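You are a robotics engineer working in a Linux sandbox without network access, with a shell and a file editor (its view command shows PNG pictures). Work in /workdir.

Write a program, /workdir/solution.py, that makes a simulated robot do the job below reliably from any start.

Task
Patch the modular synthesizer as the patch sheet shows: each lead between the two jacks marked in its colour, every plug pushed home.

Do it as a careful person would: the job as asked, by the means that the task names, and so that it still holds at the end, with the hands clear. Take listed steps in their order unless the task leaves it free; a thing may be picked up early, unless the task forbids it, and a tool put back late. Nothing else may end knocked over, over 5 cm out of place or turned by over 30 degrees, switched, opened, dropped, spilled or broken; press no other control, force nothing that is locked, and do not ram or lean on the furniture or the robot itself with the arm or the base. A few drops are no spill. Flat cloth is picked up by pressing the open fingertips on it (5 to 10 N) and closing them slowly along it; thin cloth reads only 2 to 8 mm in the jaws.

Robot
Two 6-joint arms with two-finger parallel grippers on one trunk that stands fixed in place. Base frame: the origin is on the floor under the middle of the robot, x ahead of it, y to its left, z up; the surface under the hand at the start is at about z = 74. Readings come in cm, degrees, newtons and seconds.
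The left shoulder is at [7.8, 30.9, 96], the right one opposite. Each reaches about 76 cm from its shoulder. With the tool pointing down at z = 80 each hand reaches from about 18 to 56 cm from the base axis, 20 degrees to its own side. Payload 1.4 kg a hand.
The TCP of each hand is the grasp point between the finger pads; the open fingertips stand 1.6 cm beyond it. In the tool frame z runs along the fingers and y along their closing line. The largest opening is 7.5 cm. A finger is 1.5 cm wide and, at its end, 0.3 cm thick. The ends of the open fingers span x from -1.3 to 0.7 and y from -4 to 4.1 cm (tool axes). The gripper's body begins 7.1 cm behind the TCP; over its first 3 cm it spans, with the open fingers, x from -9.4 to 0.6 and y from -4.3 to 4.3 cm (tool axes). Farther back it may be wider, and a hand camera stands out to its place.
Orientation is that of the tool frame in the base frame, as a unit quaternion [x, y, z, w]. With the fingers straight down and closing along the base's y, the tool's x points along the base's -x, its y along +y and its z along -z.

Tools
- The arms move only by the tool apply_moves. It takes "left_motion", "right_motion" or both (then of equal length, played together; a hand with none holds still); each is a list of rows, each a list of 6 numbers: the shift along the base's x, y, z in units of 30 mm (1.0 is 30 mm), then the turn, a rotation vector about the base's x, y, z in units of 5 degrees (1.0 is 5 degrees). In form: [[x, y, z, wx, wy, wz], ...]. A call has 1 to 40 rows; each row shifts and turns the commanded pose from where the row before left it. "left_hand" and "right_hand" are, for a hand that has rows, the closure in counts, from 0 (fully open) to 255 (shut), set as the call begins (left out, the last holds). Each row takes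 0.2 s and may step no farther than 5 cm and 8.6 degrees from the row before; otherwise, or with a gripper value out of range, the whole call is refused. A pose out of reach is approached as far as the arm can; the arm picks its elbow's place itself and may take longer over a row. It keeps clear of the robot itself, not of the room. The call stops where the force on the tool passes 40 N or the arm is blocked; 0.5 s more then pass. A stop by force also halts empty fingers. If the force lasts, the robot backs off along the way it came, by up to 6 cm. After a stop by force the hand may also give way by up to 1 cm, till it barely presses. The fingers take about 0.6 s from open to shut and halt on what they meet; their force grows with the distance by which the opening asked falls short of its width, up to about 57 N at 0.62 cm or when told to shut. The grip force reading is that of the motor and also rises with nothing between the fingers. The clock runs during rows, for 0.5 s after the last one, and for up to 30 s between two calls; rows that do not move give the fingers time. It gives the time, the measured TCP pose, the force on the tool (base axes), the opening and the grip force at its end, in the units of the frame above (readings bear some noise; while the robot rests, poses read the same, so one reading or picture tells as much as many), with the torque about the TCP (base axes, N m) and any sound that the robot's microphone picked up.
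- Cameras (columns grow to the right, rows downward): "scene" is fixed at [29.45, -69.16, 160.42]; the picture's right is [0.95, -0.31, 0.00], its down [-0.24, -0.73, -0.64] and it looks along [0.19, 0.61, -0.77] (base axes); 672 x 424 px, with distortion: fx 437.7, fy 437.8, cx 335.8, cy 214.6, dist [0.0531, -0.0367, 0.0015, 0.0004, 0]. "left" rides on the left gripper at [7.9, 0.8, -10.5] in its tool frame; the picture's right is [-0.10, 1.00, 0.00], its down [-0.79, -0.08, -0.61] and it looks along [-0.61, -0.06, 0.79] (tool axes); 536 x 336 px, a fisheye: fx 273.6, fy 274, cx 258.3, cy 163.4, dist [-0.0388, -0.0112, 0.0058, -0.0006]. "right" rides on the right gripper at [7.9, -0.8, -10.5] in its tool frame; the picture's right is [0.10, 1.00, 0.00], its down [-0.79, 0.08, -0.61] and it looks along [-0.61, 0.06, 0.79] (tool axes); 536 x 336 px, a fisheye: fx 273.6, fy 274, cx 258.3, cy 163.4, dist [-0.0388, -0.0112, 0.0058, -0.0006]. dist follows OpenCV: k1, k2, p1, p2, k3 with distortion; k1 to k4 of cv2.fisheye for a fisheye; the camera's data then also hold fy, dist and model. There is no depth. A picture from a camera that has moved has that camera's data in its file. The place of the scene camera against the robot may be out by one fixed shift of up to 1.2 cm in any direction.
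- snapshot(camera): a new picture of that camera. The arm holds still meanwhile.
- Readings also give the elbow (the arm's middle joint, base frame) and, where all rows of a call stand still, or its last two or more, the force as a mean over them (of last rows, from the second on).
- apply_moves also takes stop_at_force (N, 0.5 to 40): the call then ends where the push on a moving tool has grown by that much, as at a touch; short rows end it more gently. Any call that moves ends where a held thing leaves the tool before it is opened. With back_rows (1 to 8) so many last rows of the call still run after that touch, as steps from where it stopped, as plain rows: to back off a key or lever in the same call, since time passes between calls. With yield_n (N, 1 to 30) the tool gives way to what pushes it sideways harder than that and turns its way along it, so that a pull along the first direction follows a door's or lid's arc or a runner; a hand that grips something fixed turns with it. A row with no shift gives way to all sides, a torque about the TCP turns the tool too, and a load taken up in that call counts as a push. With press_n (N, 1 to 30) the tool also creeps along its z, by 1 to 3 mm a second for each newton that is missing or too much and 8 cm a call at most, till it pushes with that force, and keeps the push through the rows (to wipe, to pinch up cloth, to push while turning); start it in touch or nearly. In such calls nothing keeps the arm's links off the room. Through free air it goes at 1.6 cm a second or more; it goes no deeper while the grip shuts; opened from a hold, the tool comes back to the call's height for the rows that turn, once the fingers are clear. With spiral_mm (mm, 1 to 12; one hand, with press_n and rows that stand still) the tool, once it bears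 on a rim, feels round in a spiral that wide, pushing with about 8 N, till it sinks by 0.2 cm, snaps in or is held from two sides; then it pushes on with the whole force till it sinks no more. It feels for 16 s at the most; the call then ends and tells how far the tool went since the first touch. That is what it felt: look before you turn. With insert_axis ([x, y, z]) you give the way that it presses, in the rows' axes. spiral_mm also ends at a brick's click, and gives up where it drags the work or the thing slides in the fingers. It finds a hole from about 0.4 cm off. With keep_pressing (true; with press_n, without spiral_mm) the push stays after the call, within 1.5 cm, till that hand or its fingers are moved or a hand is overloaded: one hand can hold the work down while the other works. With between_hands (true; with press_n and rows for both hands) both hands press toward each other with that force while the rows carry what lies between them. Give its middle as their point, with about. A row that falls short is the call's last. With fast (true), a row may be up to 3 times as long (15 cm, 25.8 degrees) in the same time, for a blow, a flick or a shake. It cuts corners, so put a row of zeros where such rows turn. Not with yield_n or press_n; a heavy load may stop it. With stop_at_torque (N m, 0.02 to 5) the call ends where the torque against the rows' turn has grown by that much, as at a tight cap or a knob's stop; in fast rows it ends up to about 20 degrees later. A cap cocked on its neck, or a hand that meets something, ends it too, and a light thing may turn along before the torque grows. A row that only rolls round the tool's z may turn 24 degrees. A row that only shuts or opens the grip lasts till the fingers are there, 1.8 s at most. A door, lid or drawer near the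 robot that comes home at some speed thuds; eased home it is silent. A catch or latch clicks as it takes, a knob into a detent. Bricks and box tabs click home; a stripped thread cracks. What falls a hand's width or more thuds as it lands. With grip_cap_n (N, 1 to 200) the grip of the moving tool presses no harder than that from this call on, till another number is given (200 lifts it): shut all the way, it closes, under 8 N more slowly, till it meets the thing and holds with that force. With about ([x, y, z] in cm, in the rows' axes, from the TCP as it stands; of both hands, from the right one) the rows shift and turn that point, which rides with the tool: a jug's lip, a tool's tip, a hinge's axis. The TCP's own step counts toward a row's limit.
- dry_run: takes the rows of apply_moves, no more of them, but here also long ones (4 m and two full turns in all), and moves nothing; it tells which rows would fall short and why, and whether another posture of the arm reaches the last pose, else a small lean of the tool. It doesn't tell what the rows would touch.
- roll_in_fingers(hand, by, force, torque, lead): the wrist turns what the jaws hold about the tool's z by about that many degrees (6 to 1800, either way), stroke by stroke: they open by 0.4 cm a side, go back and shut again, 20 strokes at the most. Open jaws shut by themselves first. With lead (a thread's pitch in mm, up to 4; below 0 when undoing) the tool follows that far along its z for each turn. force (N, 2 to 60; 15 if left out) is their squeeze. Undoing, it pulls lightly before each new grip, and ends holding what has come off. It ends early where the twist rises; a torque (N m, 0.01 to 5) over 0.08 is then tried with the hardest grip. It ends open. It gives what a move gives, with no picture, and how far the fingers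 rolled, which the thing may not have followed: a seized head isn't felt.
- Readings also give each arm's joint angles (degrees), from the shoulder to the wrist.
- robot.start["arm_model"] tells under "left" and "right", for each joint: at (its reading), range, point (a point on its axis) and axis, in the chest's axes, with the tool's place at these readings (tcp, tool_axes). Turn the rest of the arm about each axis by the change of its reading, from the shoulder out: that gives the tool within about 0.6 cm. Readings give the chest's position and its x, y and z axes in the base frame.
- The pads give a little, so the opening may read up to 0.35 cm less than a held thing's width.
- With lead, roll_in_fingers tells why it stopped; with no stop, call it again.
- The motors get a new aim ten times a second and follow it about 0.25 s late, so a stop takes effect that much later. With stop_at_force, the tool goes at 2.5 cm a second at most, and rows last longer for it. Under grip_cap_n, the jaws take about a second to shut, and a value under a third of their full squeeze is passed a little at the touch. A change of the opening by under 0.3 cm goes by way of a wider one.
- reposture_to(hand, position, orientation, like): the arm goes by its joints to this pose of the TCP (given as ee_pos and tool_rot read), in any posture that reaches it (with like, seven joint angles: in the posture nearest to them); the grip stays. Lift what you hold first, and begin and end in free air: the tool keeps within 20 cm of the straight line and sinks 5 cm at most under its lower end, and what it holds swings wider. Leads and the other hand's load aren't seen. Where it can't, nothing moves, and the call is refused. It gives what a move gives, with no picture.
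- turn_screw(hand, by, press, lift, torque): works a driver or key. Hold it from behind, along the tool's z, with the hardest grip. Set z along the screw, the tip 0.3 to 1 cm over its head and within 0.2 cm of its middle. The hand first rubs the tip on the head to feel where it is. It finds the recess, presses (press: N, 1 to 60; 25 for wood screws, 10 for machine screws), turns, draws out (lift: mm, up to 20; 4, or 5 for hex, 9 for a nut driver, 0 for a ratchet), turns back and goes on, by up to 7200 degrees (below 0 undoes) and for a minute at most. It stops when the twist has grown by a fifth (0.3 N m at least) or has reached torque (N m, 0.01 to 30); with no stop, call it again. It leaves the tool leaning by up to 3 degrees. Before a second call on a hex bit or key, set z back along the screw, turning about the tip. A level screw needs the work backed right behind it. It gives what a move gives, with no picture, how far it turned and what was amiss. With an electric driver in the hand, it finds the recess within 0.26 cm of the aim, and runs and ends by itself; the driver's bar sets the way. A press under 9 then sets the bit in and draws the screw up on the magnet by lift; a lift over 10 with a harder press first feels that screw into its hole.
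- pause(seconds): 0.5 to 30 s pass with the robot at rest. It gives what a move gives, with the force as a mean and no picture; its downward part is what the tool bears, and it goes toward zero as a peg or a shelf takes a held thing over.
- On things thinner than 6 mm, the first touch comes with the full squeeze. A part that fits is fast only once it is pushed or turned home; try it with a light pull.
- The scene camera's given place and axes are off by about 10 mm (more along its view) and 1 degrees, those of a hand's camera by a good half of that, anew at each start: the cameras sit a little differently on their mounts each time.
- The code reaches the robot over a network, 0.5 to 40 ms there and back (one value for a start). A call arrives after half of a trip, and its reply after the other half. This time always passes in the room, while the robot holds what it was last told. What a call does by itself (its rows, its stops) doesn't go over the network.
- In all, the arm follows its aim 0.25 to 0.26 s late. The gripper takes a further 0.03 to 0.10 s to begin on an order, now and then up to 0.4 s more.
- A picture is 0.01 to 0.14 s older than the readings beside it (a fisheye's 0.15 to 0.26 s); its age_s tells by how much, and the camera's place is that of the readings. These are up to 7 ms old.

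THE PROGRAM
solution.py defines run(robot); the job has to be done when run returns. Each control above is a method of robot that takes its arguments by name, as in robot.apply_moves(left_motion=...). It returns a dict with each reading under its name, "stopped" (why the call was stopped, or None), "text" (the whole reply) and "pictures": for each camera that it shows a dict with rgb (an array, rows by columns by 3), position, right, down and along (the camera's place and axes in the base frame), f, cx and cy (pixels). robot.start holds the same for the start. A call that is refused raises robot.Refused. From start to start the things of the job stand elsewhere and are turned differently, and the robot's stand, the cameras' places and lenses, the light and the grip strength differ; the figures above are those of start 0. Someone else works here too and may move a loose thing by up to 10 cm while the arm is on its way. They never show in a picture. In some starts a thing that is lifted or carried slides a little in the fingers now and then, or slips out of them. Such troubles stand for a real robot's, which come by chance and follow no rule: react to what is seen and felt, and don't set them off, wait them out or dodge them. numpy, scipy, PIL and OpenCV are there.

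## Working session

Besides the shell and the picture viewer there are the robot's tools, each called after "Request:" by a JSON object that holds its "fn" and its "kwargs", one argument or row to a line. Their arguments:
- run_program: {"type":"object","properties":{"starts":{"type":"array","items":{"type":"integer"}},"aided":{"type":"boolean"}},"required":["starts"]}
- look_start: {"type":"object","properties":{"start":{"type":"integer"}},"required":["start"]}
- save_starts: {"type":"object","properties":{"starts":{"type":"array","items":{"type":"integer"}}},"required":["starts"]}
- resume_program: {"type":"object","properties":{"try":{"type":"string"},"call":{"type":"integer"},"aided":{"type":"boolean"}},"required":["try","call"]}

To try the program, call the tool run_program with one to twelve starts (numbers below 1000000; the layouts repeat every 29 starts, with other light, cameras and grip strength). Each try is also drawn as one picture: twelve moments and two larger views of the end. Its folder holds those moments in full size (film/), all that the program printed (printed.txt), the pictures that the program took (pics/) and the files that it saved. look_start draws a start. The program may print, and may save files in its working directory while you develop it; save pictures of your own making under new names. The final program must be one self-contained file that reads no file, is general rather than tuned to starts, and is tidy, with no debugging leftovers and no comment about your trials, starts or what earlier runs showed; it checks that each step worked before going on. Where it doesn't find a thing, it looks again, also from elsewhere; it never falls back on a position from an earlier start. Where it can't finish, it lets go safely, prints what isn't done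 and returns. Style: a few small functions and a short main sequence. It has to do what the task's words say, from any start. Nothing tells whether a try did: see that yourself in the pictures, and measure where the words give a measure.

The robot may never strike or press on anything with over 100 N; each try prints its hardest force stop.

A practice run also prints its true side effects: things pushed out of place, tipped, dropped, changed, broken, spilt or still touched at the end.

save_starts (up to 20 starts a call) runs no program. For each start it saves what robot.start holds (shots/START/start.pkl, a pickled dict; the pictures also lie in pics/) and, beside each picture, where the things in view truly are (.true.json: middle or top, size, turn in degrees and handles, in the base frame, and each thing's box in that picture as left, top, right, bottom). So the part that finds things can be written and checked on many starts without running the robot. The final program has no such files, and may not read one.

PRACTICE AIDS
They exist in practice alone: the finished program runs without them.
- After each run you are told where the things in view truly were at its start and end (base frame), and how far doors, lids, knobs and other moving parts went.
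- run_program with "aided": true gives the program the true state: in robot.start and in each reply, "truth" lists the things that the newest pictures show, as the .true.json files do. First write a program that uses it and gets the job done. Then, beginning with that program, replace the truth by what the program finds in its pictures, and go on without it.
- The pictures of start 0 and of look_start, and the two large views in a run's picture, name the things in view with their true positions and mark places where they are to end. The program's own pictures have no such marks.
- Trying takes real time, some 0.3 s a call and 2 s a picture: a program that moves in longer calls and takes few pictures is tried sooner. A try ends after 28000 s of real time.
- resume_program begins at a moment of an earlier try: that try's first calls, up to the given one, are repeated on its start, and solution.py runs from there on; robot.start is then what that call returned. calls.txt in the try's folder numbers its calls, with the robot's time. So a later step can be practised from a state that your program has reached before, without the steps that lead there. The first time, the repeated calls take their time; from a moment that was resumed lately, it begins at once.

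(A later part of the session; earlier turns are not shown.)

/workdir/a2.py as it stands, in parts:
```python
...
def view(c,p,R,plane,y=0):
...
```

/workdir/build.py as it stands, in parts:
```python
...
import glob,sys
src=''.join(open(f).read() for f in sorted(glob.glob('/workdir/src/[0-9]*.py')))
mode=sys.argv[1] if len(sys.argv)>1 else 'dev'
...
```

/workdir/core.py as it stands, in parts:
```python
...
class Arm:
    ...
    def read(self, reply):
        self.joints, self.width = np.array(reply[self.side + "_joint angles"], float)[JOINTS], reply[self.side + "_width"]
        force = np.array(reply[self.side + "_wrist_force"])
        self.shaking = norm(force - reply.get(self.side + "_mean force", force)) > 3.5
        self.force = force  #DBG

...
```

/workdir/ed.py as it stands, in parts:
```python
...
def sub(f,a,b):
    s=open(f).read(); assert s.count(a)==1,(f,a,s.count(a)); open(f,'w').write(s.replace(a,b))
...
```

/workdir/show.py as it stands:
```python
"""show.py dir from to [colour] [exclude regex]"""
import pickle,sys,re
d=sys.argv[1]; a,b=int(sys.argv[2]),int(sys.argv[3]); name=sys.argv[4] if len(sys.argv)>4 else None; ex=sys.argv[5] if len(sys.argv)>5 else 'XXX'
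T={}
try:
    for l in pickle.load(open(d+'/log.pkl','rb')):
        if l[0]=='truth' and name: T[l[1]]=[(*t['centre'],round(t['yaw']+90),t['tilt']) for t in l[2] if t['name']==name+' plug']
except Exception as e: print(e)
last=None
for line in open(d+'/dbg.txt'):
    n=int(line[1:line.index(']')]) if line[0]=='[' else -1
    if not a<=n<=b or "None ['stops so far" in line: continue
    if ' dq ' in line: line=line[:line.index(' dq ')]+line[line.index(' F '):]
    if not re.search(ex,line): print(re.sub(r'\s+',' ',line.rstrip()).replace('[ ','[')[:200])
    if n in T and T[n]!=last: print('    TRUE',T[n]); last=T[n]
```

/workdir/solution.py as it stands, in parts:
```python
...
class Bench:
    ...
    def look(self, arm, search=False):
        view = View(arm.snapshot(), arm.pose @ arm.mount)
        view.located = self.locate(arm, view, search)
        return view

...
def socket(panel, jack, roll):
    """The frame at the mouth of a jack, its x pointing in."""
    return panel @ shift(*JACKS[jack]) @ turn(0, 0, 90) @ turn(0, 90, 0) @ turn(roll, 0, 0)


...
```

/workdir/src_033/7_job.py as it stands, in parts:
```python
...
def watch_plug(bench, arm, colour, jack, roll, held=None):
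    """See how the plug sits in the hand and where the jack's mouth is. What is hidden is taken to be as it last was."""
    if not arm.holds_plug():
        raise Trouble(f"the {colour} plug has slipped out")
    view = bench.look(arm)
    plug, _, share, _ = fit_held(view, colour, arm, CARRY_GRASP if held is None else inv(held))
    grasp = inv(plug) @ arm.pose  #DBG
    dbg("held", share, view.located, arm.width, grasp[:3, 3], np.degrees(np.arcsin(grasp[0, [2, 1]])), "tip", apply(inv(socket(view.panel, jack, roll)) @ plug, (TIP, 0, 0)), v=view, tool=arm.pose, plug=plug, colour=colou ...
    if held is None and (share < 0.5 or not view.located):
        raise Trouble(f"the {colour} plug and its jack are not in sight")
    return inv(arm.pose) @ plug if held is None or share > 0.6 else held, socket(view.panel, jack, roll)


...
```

```bash
cd /workdir && python3 show.py runs/033_start259 372 488 green 2>&1 | cut -c1-220 | head -120
```

```text
[372] marks 17
    TRUE [(38.4, 56.3, 75.6, 76, 90), (48.4, 26.7, 83.4, 3, 36)]
[372] errors left [-0.17 0.67 -0.29 1. -1.21 0.42 0.5 -0.09 0.29] miss [-0.13 -0.05 -0.1 -0.55 0.2 0.1 ] chi 3.03
[372] spot green 1.00 0.96 [38.62 55.16 75.6 ] 70.00
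[372] spot green 0.60 0.41 [36.97 47.81 75.6 ] -100.00
[372] spot green 0.53 0.65 [35.47 24.86 75.6 ] 150.00
[372] spot green 0.52 0.46 [30.37 32.51 75.6 ] -120.00
[372] lookout green left 1
[372] plan [-9.19 27.91 75.6 ] 75.14 []
[372] plan [-7.52 27.17 75.6 ] 75.14 []
[372] plan [-4.52 27.17 75.6 ] 75.14 []
[372] plan [-11.22 22.96 75.6 ] 75.14 []
[372] plan [-7.22 22.96 75.6 ] 75.14 []
[372] plan [-4.22 22.96 75.6 ] 75.14 []
[372] plan [-14.22 22.96 75.6 ] 75.14 []
[372] plan [-11.52 27.17 75.6 ] 75.14 []
[372] plan [-7.52 27.17 75.6 ] 35.38 []
[372] plan [-4.52 27.17 75.6 ] 35.38 []
[372] plan [-11.22 22.96 75.6 ] 35.38 [(236, 'left', 12, 0, (0, 0))]
[372] relay left margin 0.30 along 0 yaw 0 roll 0 pitch 0 twist -35 [35.78 48.78 75.6 ] 35.38
[373] move left 18 [38.06 53.68 85.66] err [-0.19 -0.13 0.07] [-0.14 -0.15 -0.05] F [0.6 -0.8 2.3] w 2.42
[374] marks 0
[374] plug 0.96 [37.85 53.76 75.77] [0.01 1.48 -0. ] 76.20
[374] flanks 0.00 0.00
[375] move left 4 [37.84 53.8 81.32] err [-0.07 -0.2 0.04] [-0.01 -0.3 -0.11] F [0.5 0. 2.9] w 2.42
[376] marks 0
[376] plug 0.97 [37.83 53.75 75.67] [-0. 1.76 0. ] 75.72
[376] flanks 0.00 0.00
[377] move left 8 [38. 54.79 76.68] err [-0.11 -0.03 0.21] [-0.07 -0.23 -0.13] F [0. -1.2 3.6] w 2.42
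[378] move left 3 [38.11 54.66 76.67] err [0.01 -0.16 0.5 ] [0.08 -0.1 -0.13] F [-6.5 -5.7 2.3] w 1.84
[380] move left 34 [36.68 48.61 76.62] err [-0.2 -0.18 0.22] [0.22 0.43 0.1 ] F [-0.9 0.3 4.5] w 1.27
    TRUE [(38.2, 49.0, 75.6, 0, 91), (48.4, 26.7, 83.4, 3, 36)]
[382] marks 10
    TRUE [(38.3, 49.2, 75.6, 14, 90), (48.4, 26.7, 83.4, 3, 36)]
[382] errors left [-0.17 0.66 -0.37 1.04 -1.25 0.51 0.5 -0.09 0.28] miss [0.1 0.03 0.01 -0.09 0.05 0.25] chi 0.99
[382] laid 0.96 [-0.17 -0.45 -0.03 0.02 0.26 -21.02]
[384] move left 12 [33.11 48.49 95.12] err [-0.1 -0.11 0.12] [0.15 0.1 0.1 ] F [-1. -1.4 -2.6] w 3.24
    TRUE [(38.2, 50.6, 75.7, 82, 82), (48.4, 26.7, 83.4, 3, 36)]
[386] move left 6 [41.6 57.42 98.92] err [-0.14 0.02 -0.08] [-0.1 -0.07 -0.11] F [-9.5 -8.2 -5.4] w 7.48
[387] marks 20
[387] errors left [-0.1 0.63 -0.38 1. -1.27 0.48 0.5 -0.09 0.27] miss [0.06 0.06 -0. 0.08 0.15 -0.2 ] chi 0.54
[387] lookout green left 0
[388] move left 5 [34.73 49.91 98.87] err [-0.13 0.02 -0.13] [0.33 -0.17 0.1 ] F [5.5 5.4 2.3] w 7.48
[389] marks 16
[389] errors left [-0.17 0.62 -0.31 1.03 -1.34 0.43 0.5 -0.08 0.26] miss [-0.14 -0.04 -0.07 -0.32 0.14 -0.03] chi 1.74
[389] spot green 1.00 0.96 [38.47 49.27 75.6 ] 70.00
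[389] spot green 0.63 0.76 [39.52 19.12 75.6 ] -10.00
[389] spot green 0.56 0.71 [33.37 19.87 75.6 ] -180.00
[389] spot green 0.52 0.22 [34.57 35.62 75.6 ] -110.00
[389] spot green 0.50 0.02 [29.47 28.12 75.6 ] 60.00
[389] lookout green left 3
[389] plan [-8.94 22.09 75.6 ] 75.41 []
[389] plan [-7.22 22.96 75.6 ] 75.41 []
[389] plan [-11.22 22.96 75.6 ] 75.41 []
[389] plan [-4.52 27.17 75.6 ] 75.41 []
[389] plan [-4.22 22.96 75.6 ] 75.41 []
[389] plan [-14.22 22.96 75.6 ] 75.41 []
[389] plan [-11.22 22.96 75.6 ] 35.52 [(236, 'left', 12, 0, (0, 0))]
[389] relay left margin 0.30 along 0 yaw 0 roll -20 pitch -15 twist 0 [35.78 48.78 75.6 ] 35.52
[390] move left 18 [35.02 50.5 84.82] err [-0.19 -0.16 -0.18] [-0.29 -0.01 0.21] F [0.7 0.3 1.9] w 2.43
[391] marks 0
[391] plug 0.97 [37.94 47.86 75.76] [-0.04 3.65 0. ] 74.30
[391] flanks 0.00 0.00
[392] move left 4 [36. 48.38 80.8 ] err [-0.19 -0.23 -0.13] [-0.06 -0.05 0.28] F [-1.4 0.3 2.9] w 2.43
[393] marks 0
[393] plug 0.94 [37.9 47.75 75.71] [-0.07 4. 0. ] 73.91
[393] flanks 0.00 0.00
[394] move left 8 [37.69 49.35 77.2 ] err [-0.21 0.03 0.35] [-0.09 0.15 0.27] F [-7.3 -6.4 4.9] w 2.43
[395] move left 3 [37.77 49.39 77.13] err [-0.13 0.07 0.57] [-0.04 -0.03 0.37] F [-6.9 -4.8 6.3] w 1.83
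    TRUE [(38.2, 50.6, 75.7, 83, 82), (48.4, 26.7, 83.4, 3, 36)]
[396] move left 4 [37.76 49.43 77.07] err [-0.14 0.11 1.12] [0.05 0.01 0.27] F [-6.3 -4.6 8.8] w 1.84
[398] move left 22 [36.59 50.02 77.04] err [-0.14 0.03 0.26] [0.27 -0.12 0.07] F [-0.8 1. 4.8] w 1.33
    TRUE [(37.7, 50.7, 75.7, 40, 85), (48.4, 26.7, 83.4, 3, 36)]
[400] marks 16
    TRUE [(37.9, 50.5, 75.6, 56, 90), (48.4, 26.7, 83.4, 3, 36)]
[400] errors left [-0.08 0.63 -0.64 1.01 -1.48 0.39 0.53 -0.07 0.15] miss [0.46 0.12 -0.12 -0.32 0.35 -0.43] chi 10.04
[400] laid 0.95 [0.22 -1.25 -0.02 -0.01 0.21 22.28]
[402] move left 44 [36.58 48.23 76.63] err [0.18 0.21 0.24] [0.64 -0.84 0.12] F [0.4 1.7 4.8] w 1.82
    TRUE [(38.7, 51.3, 75.6, 57, 90), (48.4, 26.7, 83.4, 3, 36)]
[403] move left 3 [36.84 48.3 76.61] err [0.44 0.28 0.53] [0.66 -1.3 0.04] F [-3.6 -1.3 6.8] w 1.82
    TRUE [(38.7, 51.4, 75.6, 59, 90), (48.4, 26.7, 83.4, 3, 36)]
[404] poise 0
    TRUE [(39.2, 51.3, 75.6, 48, 90), (48.4, 26.7, 83.4, 3, 36)]
[405] move left 34 [43.37 23.8 91.83] err [-0.02 0.08 -0.39] [-0.24 0.26 -0.09] F [-4.4 0.4 0.2] w 1.27
    TRUE [(44.5, 24.6, 88.2, 52, 36), (48.4, 26.7, 83.4, 3, 35)]
[406] marks 16
[406] errors left [0. 0.49 -0.71 1.01 -1.24 0.36 0.53 -0.07 0.17] miss [0.02 -0.02 0.18 0.68 0.42 -0.28] chi 5.63
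[406] held 0.51 True 1.27 [0.45 0.03 1.1 ] [48.14 -1.14] tip [-4.67 -0.04 -0.21]
[406] try 0
[407] move left 4 [45.4 23.66 89.28] err [-0.53 0.13 0.59] [0.13 0.61 -0.26] F [-13.7 1.7 0.9] w 1.26
    TRUE [(46.4, 24.5, 85.6, 53, 36), (48.4, 26.7, 83.4, 3, 35)]
[408] marks 18
[408] errors left [0.08 0.53 -0.67 1.09 -1.18 0.36 0.52 -0.06 0.17] miss [-0.1 0.05 -0.04 0.23 -0.27 -0.11] chi 1.25
[408] held 0.82 True 1.26 [-1.14 -0.02 0.91] [51.79 0.5 ] tip [0.15 0.26 -0.7 ]
[408] trim [0.26 -0.7 ] [-1.75 0.66]
[409] trim [0.13 -0.64] [-3.98 -0.81]
[410] trim [0.21 -0.64] [-5.66 -0.97]
[411] trim [0.16 -0.6 ] [-7.23 -1.22]
[412] trim [0.16 -0.62] [-8.7 -1.47]
[414] move left 4 [45.46 23.52 89.27] err [-0.86 0.09 1.32] [-0.05 1.12 0.03] F [-14.1 0.9 3. ] w 1.26
    TRUE [(46.4, 24.5, 85.6, 54, 35), (48.4, 26.7, 83.4, 3, 35)]
[415] marks 18
[415] errors left [0.08 0.54 -0.65 1.17 -1.01 0.39 0.52 -0.06 0.17] miss [-0.07 -0.07 0.01 0.54 -0.15 0.05] chi 2.55
[415] held 0.82 True 1.26 [-1.28 -0.01 0.94] [51.47 0.5 ] tip [0.3 0.26 -0.74]
[416] stir 2.50 [0.39 0.07 -0.07]
    TRUE [(46.8, 24.4, 85.9, 55, 30), (48.4, 26.7, 83.4, 3, 35)]
[417] stir 3.20 [0.38 -0.02 0.02]
[418] stir 4 [0.45 -0.16 0.34]
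    TRUE [(47.0, 24.3, 85.9, 55, 28), (48.4, 26.7, 83.4, 3, 35)]
[419] marks 17
[419] errors left [-0.04 0.55 -0.6 1.28 -0.89 0.38 0.52 -0.05 0.17] miss [-0.09 -0.22 -0.01 0.29 -0.29 0.15] chi 3.23
[419] held 0.93 True 1.25 [-1.11 -0.03 0.86] [54.42 -0.13] tip [0.17 -0.04 -0.05]
[420] move left 3 [44.91 23.36 92.19] err [0.42 -0.04 -0.15] [-0.2 -0.78 0.01] F [10.2 -1.4 0.9] w 1.25
    TRUE [(45.9, 24.4, 88.2, 55, 29), (48.4, 26.7, 83.4, 3, 35)]
[420] try 0
[421] move left 5 [45.31 23.57 89.81] err [0.19 0.1 -0.24] [0.22 -0.04 0.12] F [10.5 -1.3 0.5] w 1.24
    TRUE [(46.6, 24.5, 86.0, 53, 36), (48.4, 26.7, 83.4, 3, 35)]
[422] marks 17
[422] errors left [-0.11 0.64 -0.52 1.28 -0.9 0.41 0.53 -0.05 0.16] miss [-0.03 -0.07 -0.15 -0.07 -0.25 0.19] chi 1.46
[422] held 0.92 True 1.24 [-1.15 -0.03 0.86] [54.29 -0.21] tip [-0.07 0.1 0.22]
```

```bash
cd /workdir && tail -3 src/2_vision.py && head -3 src/3_plugs.py && python3 - <<'E'
import glob,re
for f in sorted(glob.glob('src/[0-9]*.py')):
    s=open(f).read()
    print(f, repr(s[:12]), repr(s[-12:]))
E
```

```text
    for jack in np.flatnonzero(saturation * value > 0.2):
        marked.setdefault(min(HUES, key=lambda colour: abs((hue[jack] - HUES[colour][0] + 180) % 360 - 180)), []).append(jack)
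    return marked if marked and all(len(jacks) == 2 for jacks in marked.values()) else None

# ---------------------------------------------------------------- the plugs

src/1_geometry.py '"""Patch a m' 'ovariance\n\n\n'
src/2_vision.py '# ----------' ') else None\n'
src/3_plugs.py '\n# ---------' 't.pose)))\n\n\n'
src/4_arm.py '# ----------' '[self.side]\n'
src/5_bench.py '\n\n# --------' 'ide(plug)))\n'
src/6_fetch.py '\n\n# --------' 'renew_aim()\n'
src/7_job.py '\n\n# --------' 'and home.")\n'
```

```bash
cd /workdir && printf '\n' >> src/2_vision.py && python3 - <<'E'
from ed import *
sub(J,"""    view = bench.look(arm)
    return socket(view.panel, jack, roll)
""","""    view = bench.look(arm)
    return socket(view.panel, jack, roll)
""")
E
grep -n -A8 "^def reach_for" src/7_job.py; python3 build.py final && python3 -c "import solution" && cp solution.py final_034.py && rm -rf src_034 && cp -r src src_034
```

```text
138:def reach_for(bench, arm, jack, roll):
139-    """Bring the open fingers just in front of a plug that stands in a jack. Gives the jack's mouth as seen from there."""
140-    plug = seated(socket(bench.panel, jack, roll), 2)
141-    bench.take(arm).move(plug @ shift(-12, 0, 4) @ PUSH_GRASP, plug @ shift(-2, 0, 2.5) @ PUSH_GRASP, pace=2.5, opening=LOOSE)
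142-    view = bench.look(arm)
143-    dbg("reach_for", view.located, v=view)  #DBG
144-    return socket(view.panel, jack, roll)
145-
146-
Traceback (most recent call last):
  File "<stdin>", line 2, in <module>
  File "/workdir/ed.py", line 3, in sub
    s=open(f).read(); assert s.count(a)==1,(f,a,s.count(a)); open(f,'w').write(s.replace(a,b))
                             ^^^^^^^^^^^^^
AssertionError: ('/workdir/src/7_job.py', '    view = bench.look(arm)\n    return socket(view.panel, jack, roll)\n', 0)
```

Request:
{"fn": "run_program", "kwargs": {
  "starts": [300,301,302,303,304,305,306,307,308,309,310,311],
  "aided": false
}}

```text
start 300: the program ran to its end; ended at 733 s after 389 calls; force stops 0; side effects: none; picture: runs/034_start300/film.png
truly, at the start (base frame, cm): red patch lead middle [40.2, 28.0, 75.2]; red plug middle [54.8, 30.4, 75.6], turned -89.0 degrees; red plug middle [54.9, 26.2, 75.6], turned -89.0 degrees; blue patch lead middle [43.3, -31.8, 75.2]; yellow patch lead middle [40.4, 19.6, 75.2]; yellow plug middle [54.9, 22.0, 75.6], turned -89.0 degrees; yellow plug middle [55.0, 17.8, 75.6], turned -89.0 degrees; green patch lead middle [40.0, 36.4, 75.2]; green plug middle [54.6, 38.8, 75.6], turned -89.0 degrees; green plug middle [54.7, 34.6, 75.6], turned -89.0 degrees; purple patch lead middle [44.0, -48.6, 75.2]; purple plug middle [58.5, -46.0, 75.6], turned -88.0 degrees; purple plug middle [58.6, -50.2, 75.6], turned -88.0 degrees; orange patch lead middle [43.6, -40.2, 75.2]; orange plug middle [58.2, -37.6, 75.6], turned -88.0 degrees; orange plug middle [58.3, -41.8, 75.6], turned -88.0 degrees
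truly, at the end (base frame, cm): red patch lead middle [39.1, 5.9, 87.8]; red plug middle [50.8, 4.5, 83.4], turned -3.0 degrees; red plug middle [50.6, 10.2, 83.4], turned -72.0 degrees; blue patch lead middle [41.4, -3.2, 87.9]; blue plug middle [51.4, -12.9, 83.4], turned -117.0 degrees; blue plug middle [50.7, 7.3, 83.4], turned -119.0 degrees; yellow patch lead middle [35.7, -3.3, 85.8]; yellow plug middle [47.4, -7.3, 80.7], turned -27.0 degrees; yellow plug middle [47.1, 1.4, 80.7], turned -85.0 degrees; green patch lead middle [39.3, -6.1, 87.5]; green plug middle [51.2, -7.1, 83.4], turned -55.0 degrees; green plug middle [51.1, -4.2, 83.4], turned -47.0 degrees; purple patch lead middle [36.2, -14.8, 85.8]; purple plug middle [47.9, -18.9, 80.7], turned -98.0 degrees; purple plug middle [47.5, -10.2, 80.8], turned -140.0 degrees; orange patch lead middle [39.9, -18.3, 87.6]
Every lead is patched and home.

start 301: the program ran to its end; ended at 1617 s after 772 calls; force stops 0; side effects: none; picture: runs/034_start301/film.png
truly, at the start (base frame, cm): red patch lead middle [31.5, 39.0, 75.2]; red plug middle [46.1, 41.1, 75.6], turned -90.0 degrees; red plug middle [46.1, 36.9, 75.6], turned -90.0 degrees; blue patch lead middle [30.5, -22.3, 75.2]; blue plug middle [44.9, -19.1, 75.6], turned -85.0 degrees; blue plug middle [45.2, -23.3, 75.6], turned -85.0 degrees; yellow patch lead middle [31.5, 30.6, 75.2]; yellow plug middle [46.1, 32.7, 75.6], turned -90.0 degrees; yellow plug middle [46.1, 28.5, 75.6], turned -90.0 degrees; green patch lead middle [31.5, 47.4, 75.2]; green plug middle [46.1, 49.5, 75.6], turned -90.0 degrees; green plug middle [46.1, 45.3, 75.6], turned -90.0 degrees; purple patch lead middle [31.8, -39.1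, 75.2]; purple plug middle [46.2, -35.8, 75.6], turned -85.0 degrees; purple plug middle [46.5, -40.0, 75.6], turned -85.0 degrees; orange patch lead middle [31.2, -30.7, 75.2]
truly, at the end (base frame, cm): red patch lead middle [32.2, 16.2, 88.4]; red plug middle [44.0, 14.6, 83.4], turned -34.0 degrees; red plug middle [43.6, 20.4, 83.4], turned -83.0 degrees; blue patch lead middle [34.9, 6.5, 88.1]; blue plug middle [45.4, -2.7, 83.4], turned -101.0 degrees; blue plug middle [43.8, 17.5, 83.4], turned -98.0 degrees; yellow patch lead middle [28.8, 14.1, 78.5]; yellow plug middle [41.3, 24.5, 74.7], turned -66.0 degrees; yellow plug middle [40.5, 11.4, 80.7], turned -82.0 degrees; green patch lead middle [32.9, 3.8, 88.3]; green plug middle [44.9, 3.1, 83.4], turned -71.0 degrees; green plug middle [44.7, 5.9, 83.4], turned -81.0 degrees; purple patch lead middle [30.2, -5.2, 86.0]; purple plug middle [42.0, -8.8, 80.7], turned -95.0 degrees; purple plug middle [41.4, -0.1, 80.7], turned -127.0 degrees; orange patch lead middle [34.0, -9.1, 88.5]
the fingers missed the yellow plug
the fingers missed the yellow plug
the fingers missed the yellow plug
the yellow plug is not where it was
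the yellow plug is not where it was
the yellow plug is not where it was
the yellow plug is not where it was
no loose yellow plug is to be seen
the fingers missed the yellow plug
the fingers missed the yellow plug
the fingers missed the yellow plug
the yellow plug is not where it was
the yellow plug is not where it was
the yellow plug is not where it was
no loose yellow plug is to be seen
the fingers missed the yellow plug
the fingers missed the yellow plug
the fingers missed the yellow plug
no loose yellow plug is to be seen
Not patched: yellow

start 302: the program ran to its end; ended at 745 s after 381 calls; force stops 0; side effects: none; picture: runs/034_start302/film.png
truly, at the start (base frame, cm): red patch lead middle [36.5, 54.0, 75.2]; red plug middle [51.1, 56.1, 75.6], turned -90.0 degrees; red plug middle [51.1, 51.9, 75.6], turned -90.0 degrees; blue patch lead middle [35.5, -5.6, 75.2]; blue plug middle [50.2, -3.7, 75.6], turned -91.0 degrees; blue plug middle [50.1, -7.9, 75.6], turned -91.0 degrees; yellow patch lead middle [36.5, 45.6, 75.2]; yellow plug middle [51.1, 47.7, 75.6], turned -90.0 degrees; yellow plug middle [51.1, 43.5, 75.6], turned -90.0 degrees; green patch lead middle [36.5, 62.4, 75.2]; green plug middle [51.1, 64.5, 75.6], turned -90.0 degrees; green plug middle [51.1, 60.3, 75.6], turned -90.0 degrees; purple patch lead middle [35.3, -22.4, 75.2]; purple plug middle [49.9, -20.5, 75.6], turned -91.0 degrees; purple plug middle [49.8, -24.7, 75.6], turned -91.0 degrees; orange patch lead middle [35.4, -14.0, 75.2]
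truly, at the end (base frame, cm): red patch lead middle [38.0, 31.8, 88.8]; red plug middle [49.9, 30.1, 83.4], turned -32.0 degrees; red plug middle [49.5, 35.8, 83.4], turned -87.0 degrees; blue patch lead middle [40.6, 22.0, 88.8]; blue plug middle [51.1, 12.7, 83.4], turned -60.0 degrees; blue plug middle [49.7, 32.9, 83.4], turned -121.0 degrees; yellow patch lead middle [35.2, 21.7, 86.1]; yellow plug middle [46.9, 18.2, 80.7], turned -50.0 degrees; yellow plug middle [46.4, 26.9, 80.7], turned -82.0 degrees; green patch lead middle [38.7, 18.9, 88.7]; green plug middle [50.7, 18.5, 83.4], turned -43.0 degrees; green plug middle [50.5, 21.4, 83.4], turned -60.0 degrees; purple patch lead middle [36.0, 10.6, 85.3]; purple plug middle [47.7, 6.7, 80.7], turned -115.0 degrees; purple plug middle [47.1, 15.3, 80.7], turned -162.0 degrees; orange patch lead middle [39.9, 6.4, 87.2]
Every lead is patched and home.

start 303: the program ran to its end; ended at 857 s after 426 calls; force stops 0; side effects: none; picture: runs/034_start303/film.png
truly, at the start (base frame, cm): red patch lead middle [32.3, 59.2, 75.2]; red plug middle [46.9, 61.1, 75.6], turned -91.0 degrees; red plug middle [46.8, 56.9, 75.6], turned -91.0 degrees; blue patch lead middle [31.2, -0.3, 75.2]; blue plug middle [45.9, 0.2, 75.6], turned -96.0 degrees; blue plug middle [45.4, -4.0, 75.6], turned -96.0 degrees; yellow patch lead middle [32.1, 50.8, 75.2]; yellow plug middle [46.8, 52.7, 75.6], turned -91.0 degrees; yellow plug middle [46.7, 48.5, 75.6], turned -91.0 degrees; green patch lead middle [32.4, 67.6, 75.2]; green plug middle [47.0, 69.5, 75.6], turned -91.0 degrees; green plug middle [46.9, 65.3, 75.6], turned -91.0 degrees; purple patch lead middle [29.4, -17.0, 75.2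]; purple plug middle [44.1, -16.5, 75.6], turned -96.0 degrees; purple plug middle [43.7, -20.7, 75.6], turned -96.0 degrees; orange patch lead middle [30.3, -8.7, 75.2]
truly, at the end (base frame, cm): red patch lead middle [28.1, 38.3, 87.9]; red plug middle [39.8, 35.8, 83.4], turned -38.0 degrees; red plug middle [39.8, 41.6, 83.4], turned -82.0 degrees; blue patch lead middle [30.0, 28.4, 88.2]; blue plug middle [40.0, 18.5, 83.4], turned -96.0 degrees; blue plug middle [39.8, 38.7, 83.4], turned -131.0 degrees; yellow patch lead middle [24.8, 28.1, 86.9]; yellow plug middle [36.2, 24.2, 80.7], turned 73.0 degrees; yellow plug middle [36.1, 32.9, 80.7], turned -87.0 degrees; green patch lead middle [27.9, 25.3, 88.1]; green plug middle [39.9, 24.2, 83.4], turned -69.0 degrees; green plug middle [39.9, 27.1, 83.4], turned -90.0 degrees; purple patch lead middle [24.9, 17.2, 86.9]; purple plug middle [36.2, 12.6, 80.7], turned -97.0 degrees; purple plug middle [36.2, 21.3, 80.7], turned 106.0 degrees; orange patch lead middle [28.3, 12.5, 87.4]
Every lead is patched and home.

start 304: the program ran to its end; ended at 752 s after 389 calls; force stops 0; side effects: none; picture: runs/034_start304/film.png
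truly, at the start (base frame, cm): red patch lead middle [31.5, 39.0, 75.2]; red plug middle [46.1, 41.1, 75.6], turned -90.0 degrees; red plug middle [46.1, 36.9, 75.6], turned -90.0 degrees; blue patch lead middle [31.6, -21.1, 75.2]; blue plug middle [45.9, -17.6, 75.6], turned -84.0 degrees; blue plug middle [46.3, -21.8, 75.6], turned -84.0 degrees; yellow patch lead middle [31.5, 30.6, 75.2]; yellow plug middle [46.1, 32.7, 75.6], turned -90.0 degrees; yellow plug middle [46.1, 28.5, 75.6], turned -90.0 degrees; green patch lead middle [31.5, 47.4, 75.2]; green plug middle [46.1, 49.5, 75.6], turned -90.0 degrees; green plug middle [46.1, 45.3, 75.6], turned -90.0 degrees; purple patch lead middle [33.2, -37.9, 75.2]; purple plug middle [47.6, -34.4, 75.6], turned -84.0 degrees; purple plug middle [48.0, -38.5, 75.6], turned -84.0 degrees; orange patch lead middle [32.4, -29.5, 75.2]
truly, at the end (base frame, cm): red patch lead middle [32.4, 17.7, 88.1]; red plug middle [44.2, 15.5, 83.4], turned -31.0 degrees; red plug middle [44.1, 21.3, 83.4], turned -86.0 degrees; blue patch lead middle [34.5, 8.1, 87.7]; blue plug middle [44.7, -1.8, 83.4], turned -104.0 degrees; blue plug middle [44.1, 18.4, 83.4], turned -177.0 degrees; yellow patch lead middle [29.1, 7.9, 85.8]; yellow plug middle [40.8, 3.8, 80.7], turned -69.0 degrees; yellow plug middle [40.5, 12.5, 80.7], turned -84.0 degrees; green patch lead middle [32.6, 6.3, 88.4]; green plug middle [44.5, 3.9, 83.4], turned -63.0 degrees; green plug middle [44.5, 6.9, 83.4], turned -73.0 degrees; purple patch lead middle [29.4, -3.6, 85.9]; purple plug middle [41.1, -7.7, 80.7], turned -91.0 degrees; purple plug middle [40.8, 0.9, 80.7], turned -128.0 degrees; orange patch lead middle [33.1, -7.7, 87.8]
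the left arm stopped short
Every lead is patched and home.

start 305: the program ran to its end; ended at 865 s after 448 calls; force stops 1, the hardest at 40 N; side effects: none; picture: runs/034_start305/film.png
truly, at the start (base frame, cm): red patch lead middle [31.5, 39.0, 75.2]; red plug middle [46.1, 41.1, 75.6], turned -90.0 degrees; red plug middle [46.1, 36.9, 75.6], turned -90.0 degrees; blue patch lead middle [34.4, -19.5, 75.2]; blue plug middle [49.0, -17.7, 75.6], turned -91.0 degrees; blue plug middle [48.9, -21.9, 75.6], turned -91.0 degrees; yellow patch lead middle [31.5, 30.6, 75.2]; yellow plug middle [46.1, 32.7, 75.6], turned -90.0 degrees; yellow plug middle [46.1, 28.5, 75.6], turned -90.0 degrees; green patch lead middle [31.5, 47.4, 75.2]; green plug middle [46.1, 49.5, 75.6], turned -90.0 degrees; green plug middle [46.1, 45.3, 75.6], turned -90.0 degrees; purple patch lead middle [34.0, -36.3, 75.2]; purple plug middle [48.7, -34.5, 75.6], turned -91.0 degrees; purple plug middle [48.6, -38.7, 75.6], turned -91.0 degrees; orange patch lead middle [34.2, -27.9, 75.2]
truly, at the end (base frame, cm): red patch lead middle [30.9, 18.5, 88.5]; red plug middle [42.6, 15.7, 83.4], turned -37.0 degrees; red plug middle [42.6, 21.5, 83.4], turned -89.0 degrees; blue patch lead middle [32.8, 8.3, 88.4]; blue plug middle [42.6, -1.7, 83.4], turned -86.0 degrees; blue plug middle [42.6, 18.6, 83.4], turned -101.0 degrees; yellow patch lead middle [27.5, 8.0, 86.9]; yellow plug middle [38.8, 4.1, 80.7], turned 54.0 degrees; yellow plug middle [38.8, 12.8, 80.7], turned -85.0 degrees; green patch lead middle [30.7, 5.9, 89.0]; green plug middle [42.6, 4.1, 83.4], turned -51.0 degrees; green plug middle [42.6, 7.0, 83.4], turned -80.0 degrees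; purple patch lead middle [27.4, -3.0, 86.5]; purple plug middle [38.8, -7.5, 80.7], turned -97.0 degrees; purple plug middle [38.8, 1.2, 80.7], turned 168.0 degrees; orange patch lead middle [30.7, -7.3, 88.2]
the left arm stopped short
Every lead is patched and home.

start 306: the program ran to its end; ended at 776 s after 397 calls; force stops 0; side effects: none; picture: runs/034_start306/film.png
truly, at the start (base frame, cm): red patch lead middle [36.5, 54.0, 75.2]; red plug middle [51.1, 56.1, 75.6], turned -90.0 degrees; red plug middle [51.1, 51.9, 75.6], turned -90.0 degrees; blue patch lead middle [35.2, -7.3, 75.2]; blue plug middle [49.5, -3.9, 75.6], turned -85.0 degrees; blue plug middle [49.9, -8.1, 75.6], turned -85.0 degrees; yellow patch lead middle [36.5, 45.6, 75.2]; yellow plug middle [51.1, 47.7, 75.6], turned -90.0 degrees; yellow plug middle [51.1, 43.5, 75.6], turned -90.0 degrees; green patch lead middle [36.5, 62.4, 75.2]; green plug middle [51.1, 64.5, 75.6], turned -90.0 degrees; green plug middle [51.1, 60.3, 75.6], turned -90.0 degrees; purple patch lead middle [36.7, -24.0, 75.2]; purple plug middle [51.0, -20.6, 75.6], turned -85.0 degrees; purple plug middle [51.4, -24.8, 75.6], turned -85.0 degrees; orange patch lead middle [35.9, -15.6, 75.2]
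truly, at the end (base frame, cm): red patch lead middle [32.4, 33.1, 87.8]; red plug middle [44.1, 30.4, 83.4], turned -36.0 degrees; red plug middle [44.1, 36.2, 83.4], turned -93.0 degrees; blue patch lead middle [34.1, 23.2, 88.1]; blue plug middle [43.9, 13.0, 83.4], turned -102.0 degrees; blue plug middle [44.1, 33.3, 83.4], turned -143.0 degrees; yellow patch lead middle [28.7, 23.2, 86.1]; yellow plug middle [40.2, 18.9, 80.7], turned -52.0 degrees; yellow plug middle [40.3, 27.5, 80.7], turned -87.0 degrees; green patch lead middle [32.1, 21.3, 88.4]; green plug middle [44.0, 18.8, 83.4], turned -93.0 degrees; green plug middle [44.0, 21.7, 83.4], turned -99.0 degrees; purple patch lead middle [28.6, 11.8, 85.3]; purple plug middle [40.1, 7.3, 80.7], turned -102.0 degrees; purple plug middle [40.2, 15.9, 80.7], turned -162.0 degrees; orange patch lead middle [32.2, 7.8, 87.4]
the purple plug is not where it was
Every lead is patched and home.

start 307: the program ran to its end; ended at 2001 s after 974 calls; force stops 0; side effects: none; picture: runs/034_start307/film.png
truly, at the start (base frame, cm): red patch lead middle [37.7, 48.8, 75.2]; red plug middle [52.3, 51.0, 75.6], turned -89.0 degrees; red plug middle [52.3, 46.9, 75.6], turned -89.0 degrees; blue patch lead middle [34.6, -10.8, 75.2]; blue plug middle [49.2, -8.5, 75.6], turned -89.0 degrees; blue plug middle [49.3, -12.7, 75.6], turned -89.0 degrees; yellow patch lead middle [37.8, 40.4, 75.2]; yellow plug middle [52.4, 42.6, 75.6], turned -89.0 degrees; yellow plug middle [52.4, 38.4, 75.6], turned -89.0 degrees; green patch lead middle [37.6, 57.2, 75.2]; green plug middle [52.2, 59.4, 75.6], turned -89.0 degrees; green plug middle [52.3, 55.3, 75.6], turned -89.0 degrees;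 purple patch lead middle [34.9, -27.6, 75.2]; purple plug middle [49.4, -25.3, 75.6], turned -89.0 degrees; purple plug middle [49.5, -29.5, 75.6], turned -89.0 degrees; orange patch lead middle [34.7, -19.2, 75.2]
truly, at the end (base frame, cm): red patch lead middle [38.7, 25.9, 88.3]; red plug middle [50.7, 24.7, 83.4], turned -20.0 degrees; red plug middle [50.1, 30.4, 83.4], turned -80.0 degrees; blue patch lead middle [41.6, 15.2, 87.8]; blue plug middle [52.4, 7.4, 83.4], turned -59.0 degrees; blue plug middle [50.4, 27.5, 83.4], turned -115.0 degrees; yellow patch lead middle [36.3, 16.3, 86.9]; yellow plug middle [48.1, 12.8, 80.7], turned -77.0 degrees; yellow plug middle [47.2, 21.4, 80.7], turned -86.0 degrees; green patch lead middle [39.3, 11.8, 86.6]; green plug middle [46.0, 3.5, 77.6], turned -137.0 degrees; green plug middle [51.6, 16.0, 83.4], turned -64.0 degrees; purple patch lead middle [37.5, 4.8, 83.8]; purple plug middle [49.3, 1.2, 80.7], turned -107.0 degrees; purple plug middle [48.4, 9.9, 80.7], turned -162.0 degrees; orange patch lead middle [41.9, -0.3, 81.9]
the green plug did not stay in its jack
no hand gets at a plug
no hand gets at a plug
no hand gets at a plug
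the green plug is not where it was
no loose green plug is to be seen
the orange plug did not stay in its jack
the hand cannot bring a plug to its jack
the orange plug is not where it was
no loose orange plug is to be seen
no hand gets at a plug
no hand gets at a plug
no hand gets at a plug
no hand gets at a plug
no hand gets at a plug
no hand gets at a plug
no loose green plug is to be seen
the orange plug is not where it was
no loose orange plug is to be seen
no hand gets at a plug
no hand gets at a plug
no hand gets at a plug
no hand gets at a plug
no hand gets at a plug
the green plug is not where it was
too many steps have failed
Not patched: green, orange

start 308: the program ran to its end; ended at 839 s after 413 calls; force stops 1, the hardest at 40 N; side effects: sy purple is still touched; picture: runs/034_start308/film.png
truly, at the start (base frame, cm): red patch lead middle [31.5, 49.0, 75.2]; red plug middle [46.1, 51.1, 75.6], turned -90.0 degrees; red plug middle [46.1, 46.9, 75.6], turned -90.0 degrees; blue patch lead middle [33.3, -12.0, 75.2]; blue plug middle [47.8, -9.6, 75.6], turned -89.0 degrees; blue plug middle [47.9, -13.8, 75.6], turned -89.0 degrees; yellow patch lead middle [31.5, 40.6, 75.2]; yellow plug middle [46.1, 42.7, 75.6], turned -90.0 degrees; yellow plug middle [46.1, 38.5, 75.6], turned -90.0 degrees; green patch lead middle [31.5, 57.4, 75.2]; green plug middle [46.1, 59.5, 75.6], turned -90.0 degrees; green plug middle [46.1, 55.3, 75.6], turned -90.0 degrees; purple patch lead middle [33.7, -28.8, 75.2]; purple plug middle [48.2, -26.4, 75.6], turned -89.0 degrees; purple plug middle [48.3, -30.6, 75.6], turned -89.0 degrees; orange patch lead middle [33.5, -20.4, 75.2]
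truly, at the end (base frame, cm): red patch lead middle [27.4, 26.7, 88.1]; red plug middle [39.2, 24.8, 83.4], turned -32.0 degrees; red plug middle [38.9, 30.6, 83.4], turned -79.0 degrees; blue patch lead middle [29.6, 17.0, 88.1]; blue plug middle [39.9, 7.4, 83.4], turned -82.0 degrees; blue plug middle [39.1, 27.7, 83.4], turned -136.0 degrees; yellow patch lead middle [26.1, 19.0, 79.5]; yellow plug middle [35.9, 13.0, 80.7], turned 63.0 degrees; yellow plug middle [35.6, 21.7, 80.7], turned -88.0 degrees; green patch lead middle [27.8, 15.9, 88.4]; green plug middle [39.7, 13.2, 83.4], turned -82.0 degrees; green plug middle [39.6, 16.1, 83.4], turned -80.0 degrees; purple patch lead middle [24.8, 6.1, 86.3]; purple plug middle [36.3, 1.5, 80.7], turned -97.0 degrees; purple plug middle [36.0, 10.1, 80.7], turned 75.0 degrees; orange patch lead middle [28.3, 1.7, 87.9]
the right arm stopped short
Every lead is patched and home.

start 309: the program ran to its end; ended at 804 s after 417 calls; force stops 0; side effects: none; picture: runs/034_start309/film.png
truly, at the start (base frame, cm): red patch lead middle [32.2, 39.5, 75.2]; red plug middle [46.9, 41.0, 75.6], turned -92.0 degrees; red plug middle [46.7, 36.9, 75.6], turned -92.0 degrees; blue patch lead middle [33.7, -21.5, 75.2]; blue plug middle [48.2, -18.6, 75.6], turned -87.0 degrees; blue plug middle [48.4, -22.8, 75.6], turned -87.0 degrees; yellow patch lead middle [31.9, 31.1, 75.2]; yellow plug middle [46.6, 32.7, 75.6], turned -92.0 degrees; yellow plug middle [46.4, 28.5, 75.6], turned -92.0 degrees; green patch lead middle [32.5, 47.9, 75.2]; green plug middle [47.2, 49.4, 75.6], turned -92.0 degrees; green plug middle [47.0, 45.3, 75.6], turned -92.0 degrees; purple patch lead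 middle [34.6, -38.3, 75.2]; purple plug middle [49.0, -35.4, 75.6], turned -87.0 degrees; purple plug middle [49.2, -39.6, 75.6], turned -87.0 degrees; orange patch lead middle [34.1, -29.9, 75.2]
truly, at the end (base frame, cm): red patch lead middle [31.3, 16.8, 88.0]; red plug middle [43.0, 14.5, 83.4], turned -40.0 degrees; red plug middle [42.9, 20.3, 83.4], turned -83.0 degrees; blue patch lead middle [33.4, 6.9, 88.3]; blue plug middle [43.3, -2.9, 83.4], turned -98.0 degrees; blue plug middle [42.9, 17.4, 83.4], turned -103.0 degrees; yellow patch lead middle [28.0, 6.5, 86.9]; yellow plug middle [39.4, 2.8, 80.7], turned 36.0 degrees; yellow plug middle [39.3, 11.5, 80.7], turned -80.0 degrees; green patch lead middle [31.4, 5.7, 88.7]; green plug middle [43.2, 2.9, 83.4], turned -71.0 degrees; green plug middle [43.2, 5.8, 83.4], turned -85.0 degrees; purple patch lead middle [28.3, -4.3, 87.3]; purple plug middle [39.6, -8.8, 80.7], turned -93.0 degrees; purple plug middle [39.5, -0.1, 80.7], turned 124.0 degrees; orange patch lead middle [31.6, -8.6, 87.8]
Every lead is patched and home.

start 310: the program ran to its end; ended at 757 s after 387 calls; force stops 0; side effects: none; picture: runs/034_start310/film.png
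truly, at the start (base frame, cm): red patch lead middle [36.9, 54.0, 75.2]; red plug middle [51.5, 56.1, 75.6], turned -90.0 degrees; red plug middle [51.5, 51.9, 75.6], turned -90.0 degrees; blue patch lead middle [36.5, -5.6, 75.2]; blue plug middle [51.1, -3.5, 75.6], turned -90.0 degrees; blue plug middle [51.1, -7.7, 75.6], turned -90.0 degrees; yellow patch lead middle [36.9, 45.6, 75.2]; yellow plug middle [51.5, 47.7, 75.6], turned -90.0 degrees; yellow plug middle [51.5, 43.5, 75.6], turned -90.0 degrees; green patch lead middle [36.9, 62.4, 75.2]; green plug middle [51.5, 64.5, 75.6], turned -90.0 degrees; green plug middle [51.5, 60.3, 75.6], turned -90.0 degrees; purple patch lead middle [36.5, -22.4, 75.2]; purple plug middle [51.1, -20.3, 75.6], turned -90.0 degrees; purple plug middle [51.1, -24.5, 75.6], turned -90.0 degrees; orange patch lead middle [36.5, -14.0, 75.2]
truly, at the end (base frame, cm): red patch lead middle [36.9, 30.5, 88.0]; red plug middle [48.9, 29.6, 83.4], turned -25.0 degrees; red plug middle [48.1, 35.3, 83.4], turned -77.0 degrees; blue patch lead middle [40.2, 20.9, 87.4]; blue plug middle [51.0, 12.3, 83.4], turned -73.0 degrees; blue plug middle [48.5, 32.4, 83.4], turned -70.0 degrees; yellow patch lead middle [34.6, 20.4, 85.2]; yellow plug middle [46.5, 17.6, 80.7], turned -50.0 degrees; yellow plug middle [45.5, 26.2, 80.7], turned -78.0 degrees; green patch lead middle [38.2, 18.2, 88.4]; green plug middle [50.3, 18.1, 83.4], turned -63.0 degrees; green plug middle [49.9, 21.0, 83.4], turned -71.0 degrees; purple patch lead middle [36.0, 9.5, 85.2]; purple plug middle [48.0, 6.1, 80.7], turned -111.0 degrees; purple plug middle [46.9, 14.7, 80.7], turned 177.0 degrees; orange patch lead middle [40.1, 5.6, 87.5]
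the orange plug is not where it was
Every lead is patched and home.

start 311: the program ran to its end; ended at 743 s after 380 calls; force stops 0; side effects: none; picture: runs/034_start311/film.png
truly, at the start (base frame, cm): red patch lead middle [31.3, 48.1, 75.2]; red plug middle [45.9, 50.3, 75.6], turned -89.0 degrees; red plug middle [45.9, 46.1, 75.6], turned -89.0 degrees; blue patch lead middle [33.2, -11.6, 75.2]; blue plug middle [47.9, -9.8, 75.6], turned -91.0 degrees; blue plug middle [47.8, -14.0, 75.6], turned -91.0 degrees; yellow patch lead middle [31.4, 39.7, 75.2]; yellow plug middle [46.0, 41.9, 75.6], turned -89.0 degrees; yellow plug middle [46.0, 37.7, 75.6], turned -89.0 degrees; green patch lead middle [31.2, 56.5, 75.2]; green plug middle [45.8, 58.7, 75.6], turned -89.0 degrees; green plug middle [45.8, 54.5, 75.6], turned -89.0 degrees; purple patch lead middle [32.8, -28.4, 75.2]; purple plug middle [47.5, -26.6, 75.6], turned -91.0 degrees; purple plug middle [47.4, -30.8, 75.6], turned -91.0 degrees; orange patch lead middle [33.0, -20.0, 75.2]
truly, at the end (base frame, cm): red patch lead middle [32.5, 27.9, 88.2]; red plug middle [44.1, 24.6, 83.4], turned -40.0 degrees; red plug middle [44.3, 30.4, 83.4], turned -94.0 degrees; blue patch lead middle [34.0, 17.6, 88.0]; blue plug middle [43.6, 7.3, 83.4], turned -96.0 degrees; blue plug middle [44.2, 27.5, 83.4], turned -144.0 degrees; yellow patch lead middle [28.6, 17.8, 85.8]; yellow plug middle [40.0, 13.2, 80.7], turned -56.0 degrees; yellow plug middle [40.2, 21.8, 80.7], turned -87.0 degrees; green patch lead middle [32.1, 16.7, 88.2]; green plug middle [43.8, 13.0, 83.4], turned -82.0 degrees; green plug middle [43.8, 15.9, 83.4], turned -90.0 degrees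; purple patch lead middle [28.2, 6.4, 85.4]; purple plug middle [39.6, 1.6, 80.8], turned -94.0 degrees; purple plug middle [39.9, 10.3, 80.7], turned -144.0 degrees; orange patch lead middle [31.7, 2.4, 88.0]
Every lead is patched and home.
```

```bash
cd /workdir; ls runs/034_start301 | head; ls runs/034_start301/pics | head -8; ls runs/034_start301/pics | wc -l; sed -n 1,12p runs/034_start301/calls.txt | cut -c1-250; cat runs/034_start301/pics/$(ls runs/034_start301/pics | grep json | sed -n 8p); cat tools.py
```

```text
calls.txt
film
film.png
pics
printed.txt
solution.py
000_left.json
000_left.png
000_right.json
000_right.png
000_scene.json
000_scene.png
004_left.json
004_left.png
442
1 3.4 s apply_moves
2 6.7 s apply_moves
3 6.7 s snapshot
4 11.6 s apply_moves
5 13.1 s pause
6 13.1 s snapshot
7 18.9 s apply_moves
8 24.0 s apply_moves
9 24.0 s snapshot
10 28.1 s apply_moves
11 28.1 s snapshot
12 31.6 s apply_moves
{"position": [26.36, 36.55, 107.81], "right": [0.106, 0.9943, 0.0137], "down": [0.6585, -0.0805, 0.7483], "along": [0.7451, -0.0703, -0.6633], "f": 273.6, "cx": 258.3, "cy": 163.4, "fy": 274.0, "dist": [-0.0388, -0.0112, 0.0058, -0.0006], "model": "fisheye", "age_s": 0.208}import cv2, numpy as np, sys, glob
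def mont(files, out, cols=2, scale=1.0, crop=None):
    ims=[cv2.imread(f) if isinstance(f,str) else f for f in files]
    if crop: ims=[i[crop[1]:crop[3],crop[0]:crop[2]] for i in ims]
    ims=[cv2.resize(i,None,fx=scale,fy=scale,interpolation=cv2.INTER_CUBIC if scale>1 else cv2.INTER_AREA) if scale!=1 else i for i in ims]
    h=max(i.shape[0] for i in ims); w=max(i.shape[1] for i in ims)
    rows=-(-len(ims)//cols); M=np.zeros((rows*h,cols*w,3),np.uint8)
    for k,i in enumerate(ims):
        i=i.copy()
        if isinstance(files[k],str): cv2.putText(i,files[k].split('/')[-1][:-4],(3,14),0,0.5,(0,255,255),1)
        M[k//cols*h:k//cols*h+i.shape[0],k%cols*w:k%cols*w+i.shape[1]]=i
    cv2.imwrite(out,M)
def fitpic(view, half=40, k=5, flip=False):
    px,ed,w,mis=view.fit[:4]; c=px.mean(0).round().astype(int)
    im=np.pad(view.rgb[:,:,::-1].astype(np.uint8),((400,400),(400,400),(0,0)))[c[1]+400-half:c[1]+400+half,c[0]+400-half:c[0]+400+half]
    im=cv2.resize(im,None,fx=k,fy=k,interpolation=cv2.INTER_CUBIC)
    f=lambda p: tuple(((p-c+half+.5)*k-.5).round().astype(int).tolist())
    for p,e,ww in zip(px,ed,w):
        cv2.circle(im,f(p),1,(255,255,255),-1)
        if ww>.3: cv2.circle(im,f(e),2,(255,255,0),1)
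    return im
def shots(d, calls, out='tmp/m.png', cols=3, scale=1.0, crop=None, rec=None):
    """montage of the snapshots of a run by call number (a range takes all snapshots in it)"""
    import pickle
    rec=rec or pickle.load(open(d+'/rec.pkl','rb')); ims=[]
    for n in calls:
        if rec[n][0]!='snapshot': continue
        im=cv2.imdecode(list(rec[n][2]['pictures'].values())[0]['rgb'],1)[:,:,::-1].copy()
        if crop: im=im[crop[1]:crop[3],crop[0]:crop[2]].copy()
        im=cv2.resize(im,None,fx=scale,fy=scale,interpolation=cv2.INTER_CUBIC if scale>1 else cv2.INTER_AREA)
        cv2.putText(im,str(n),(3,14),0,0.5,(255,255,0),1); ims.append(im)
    mont(ims,out,cols)
```

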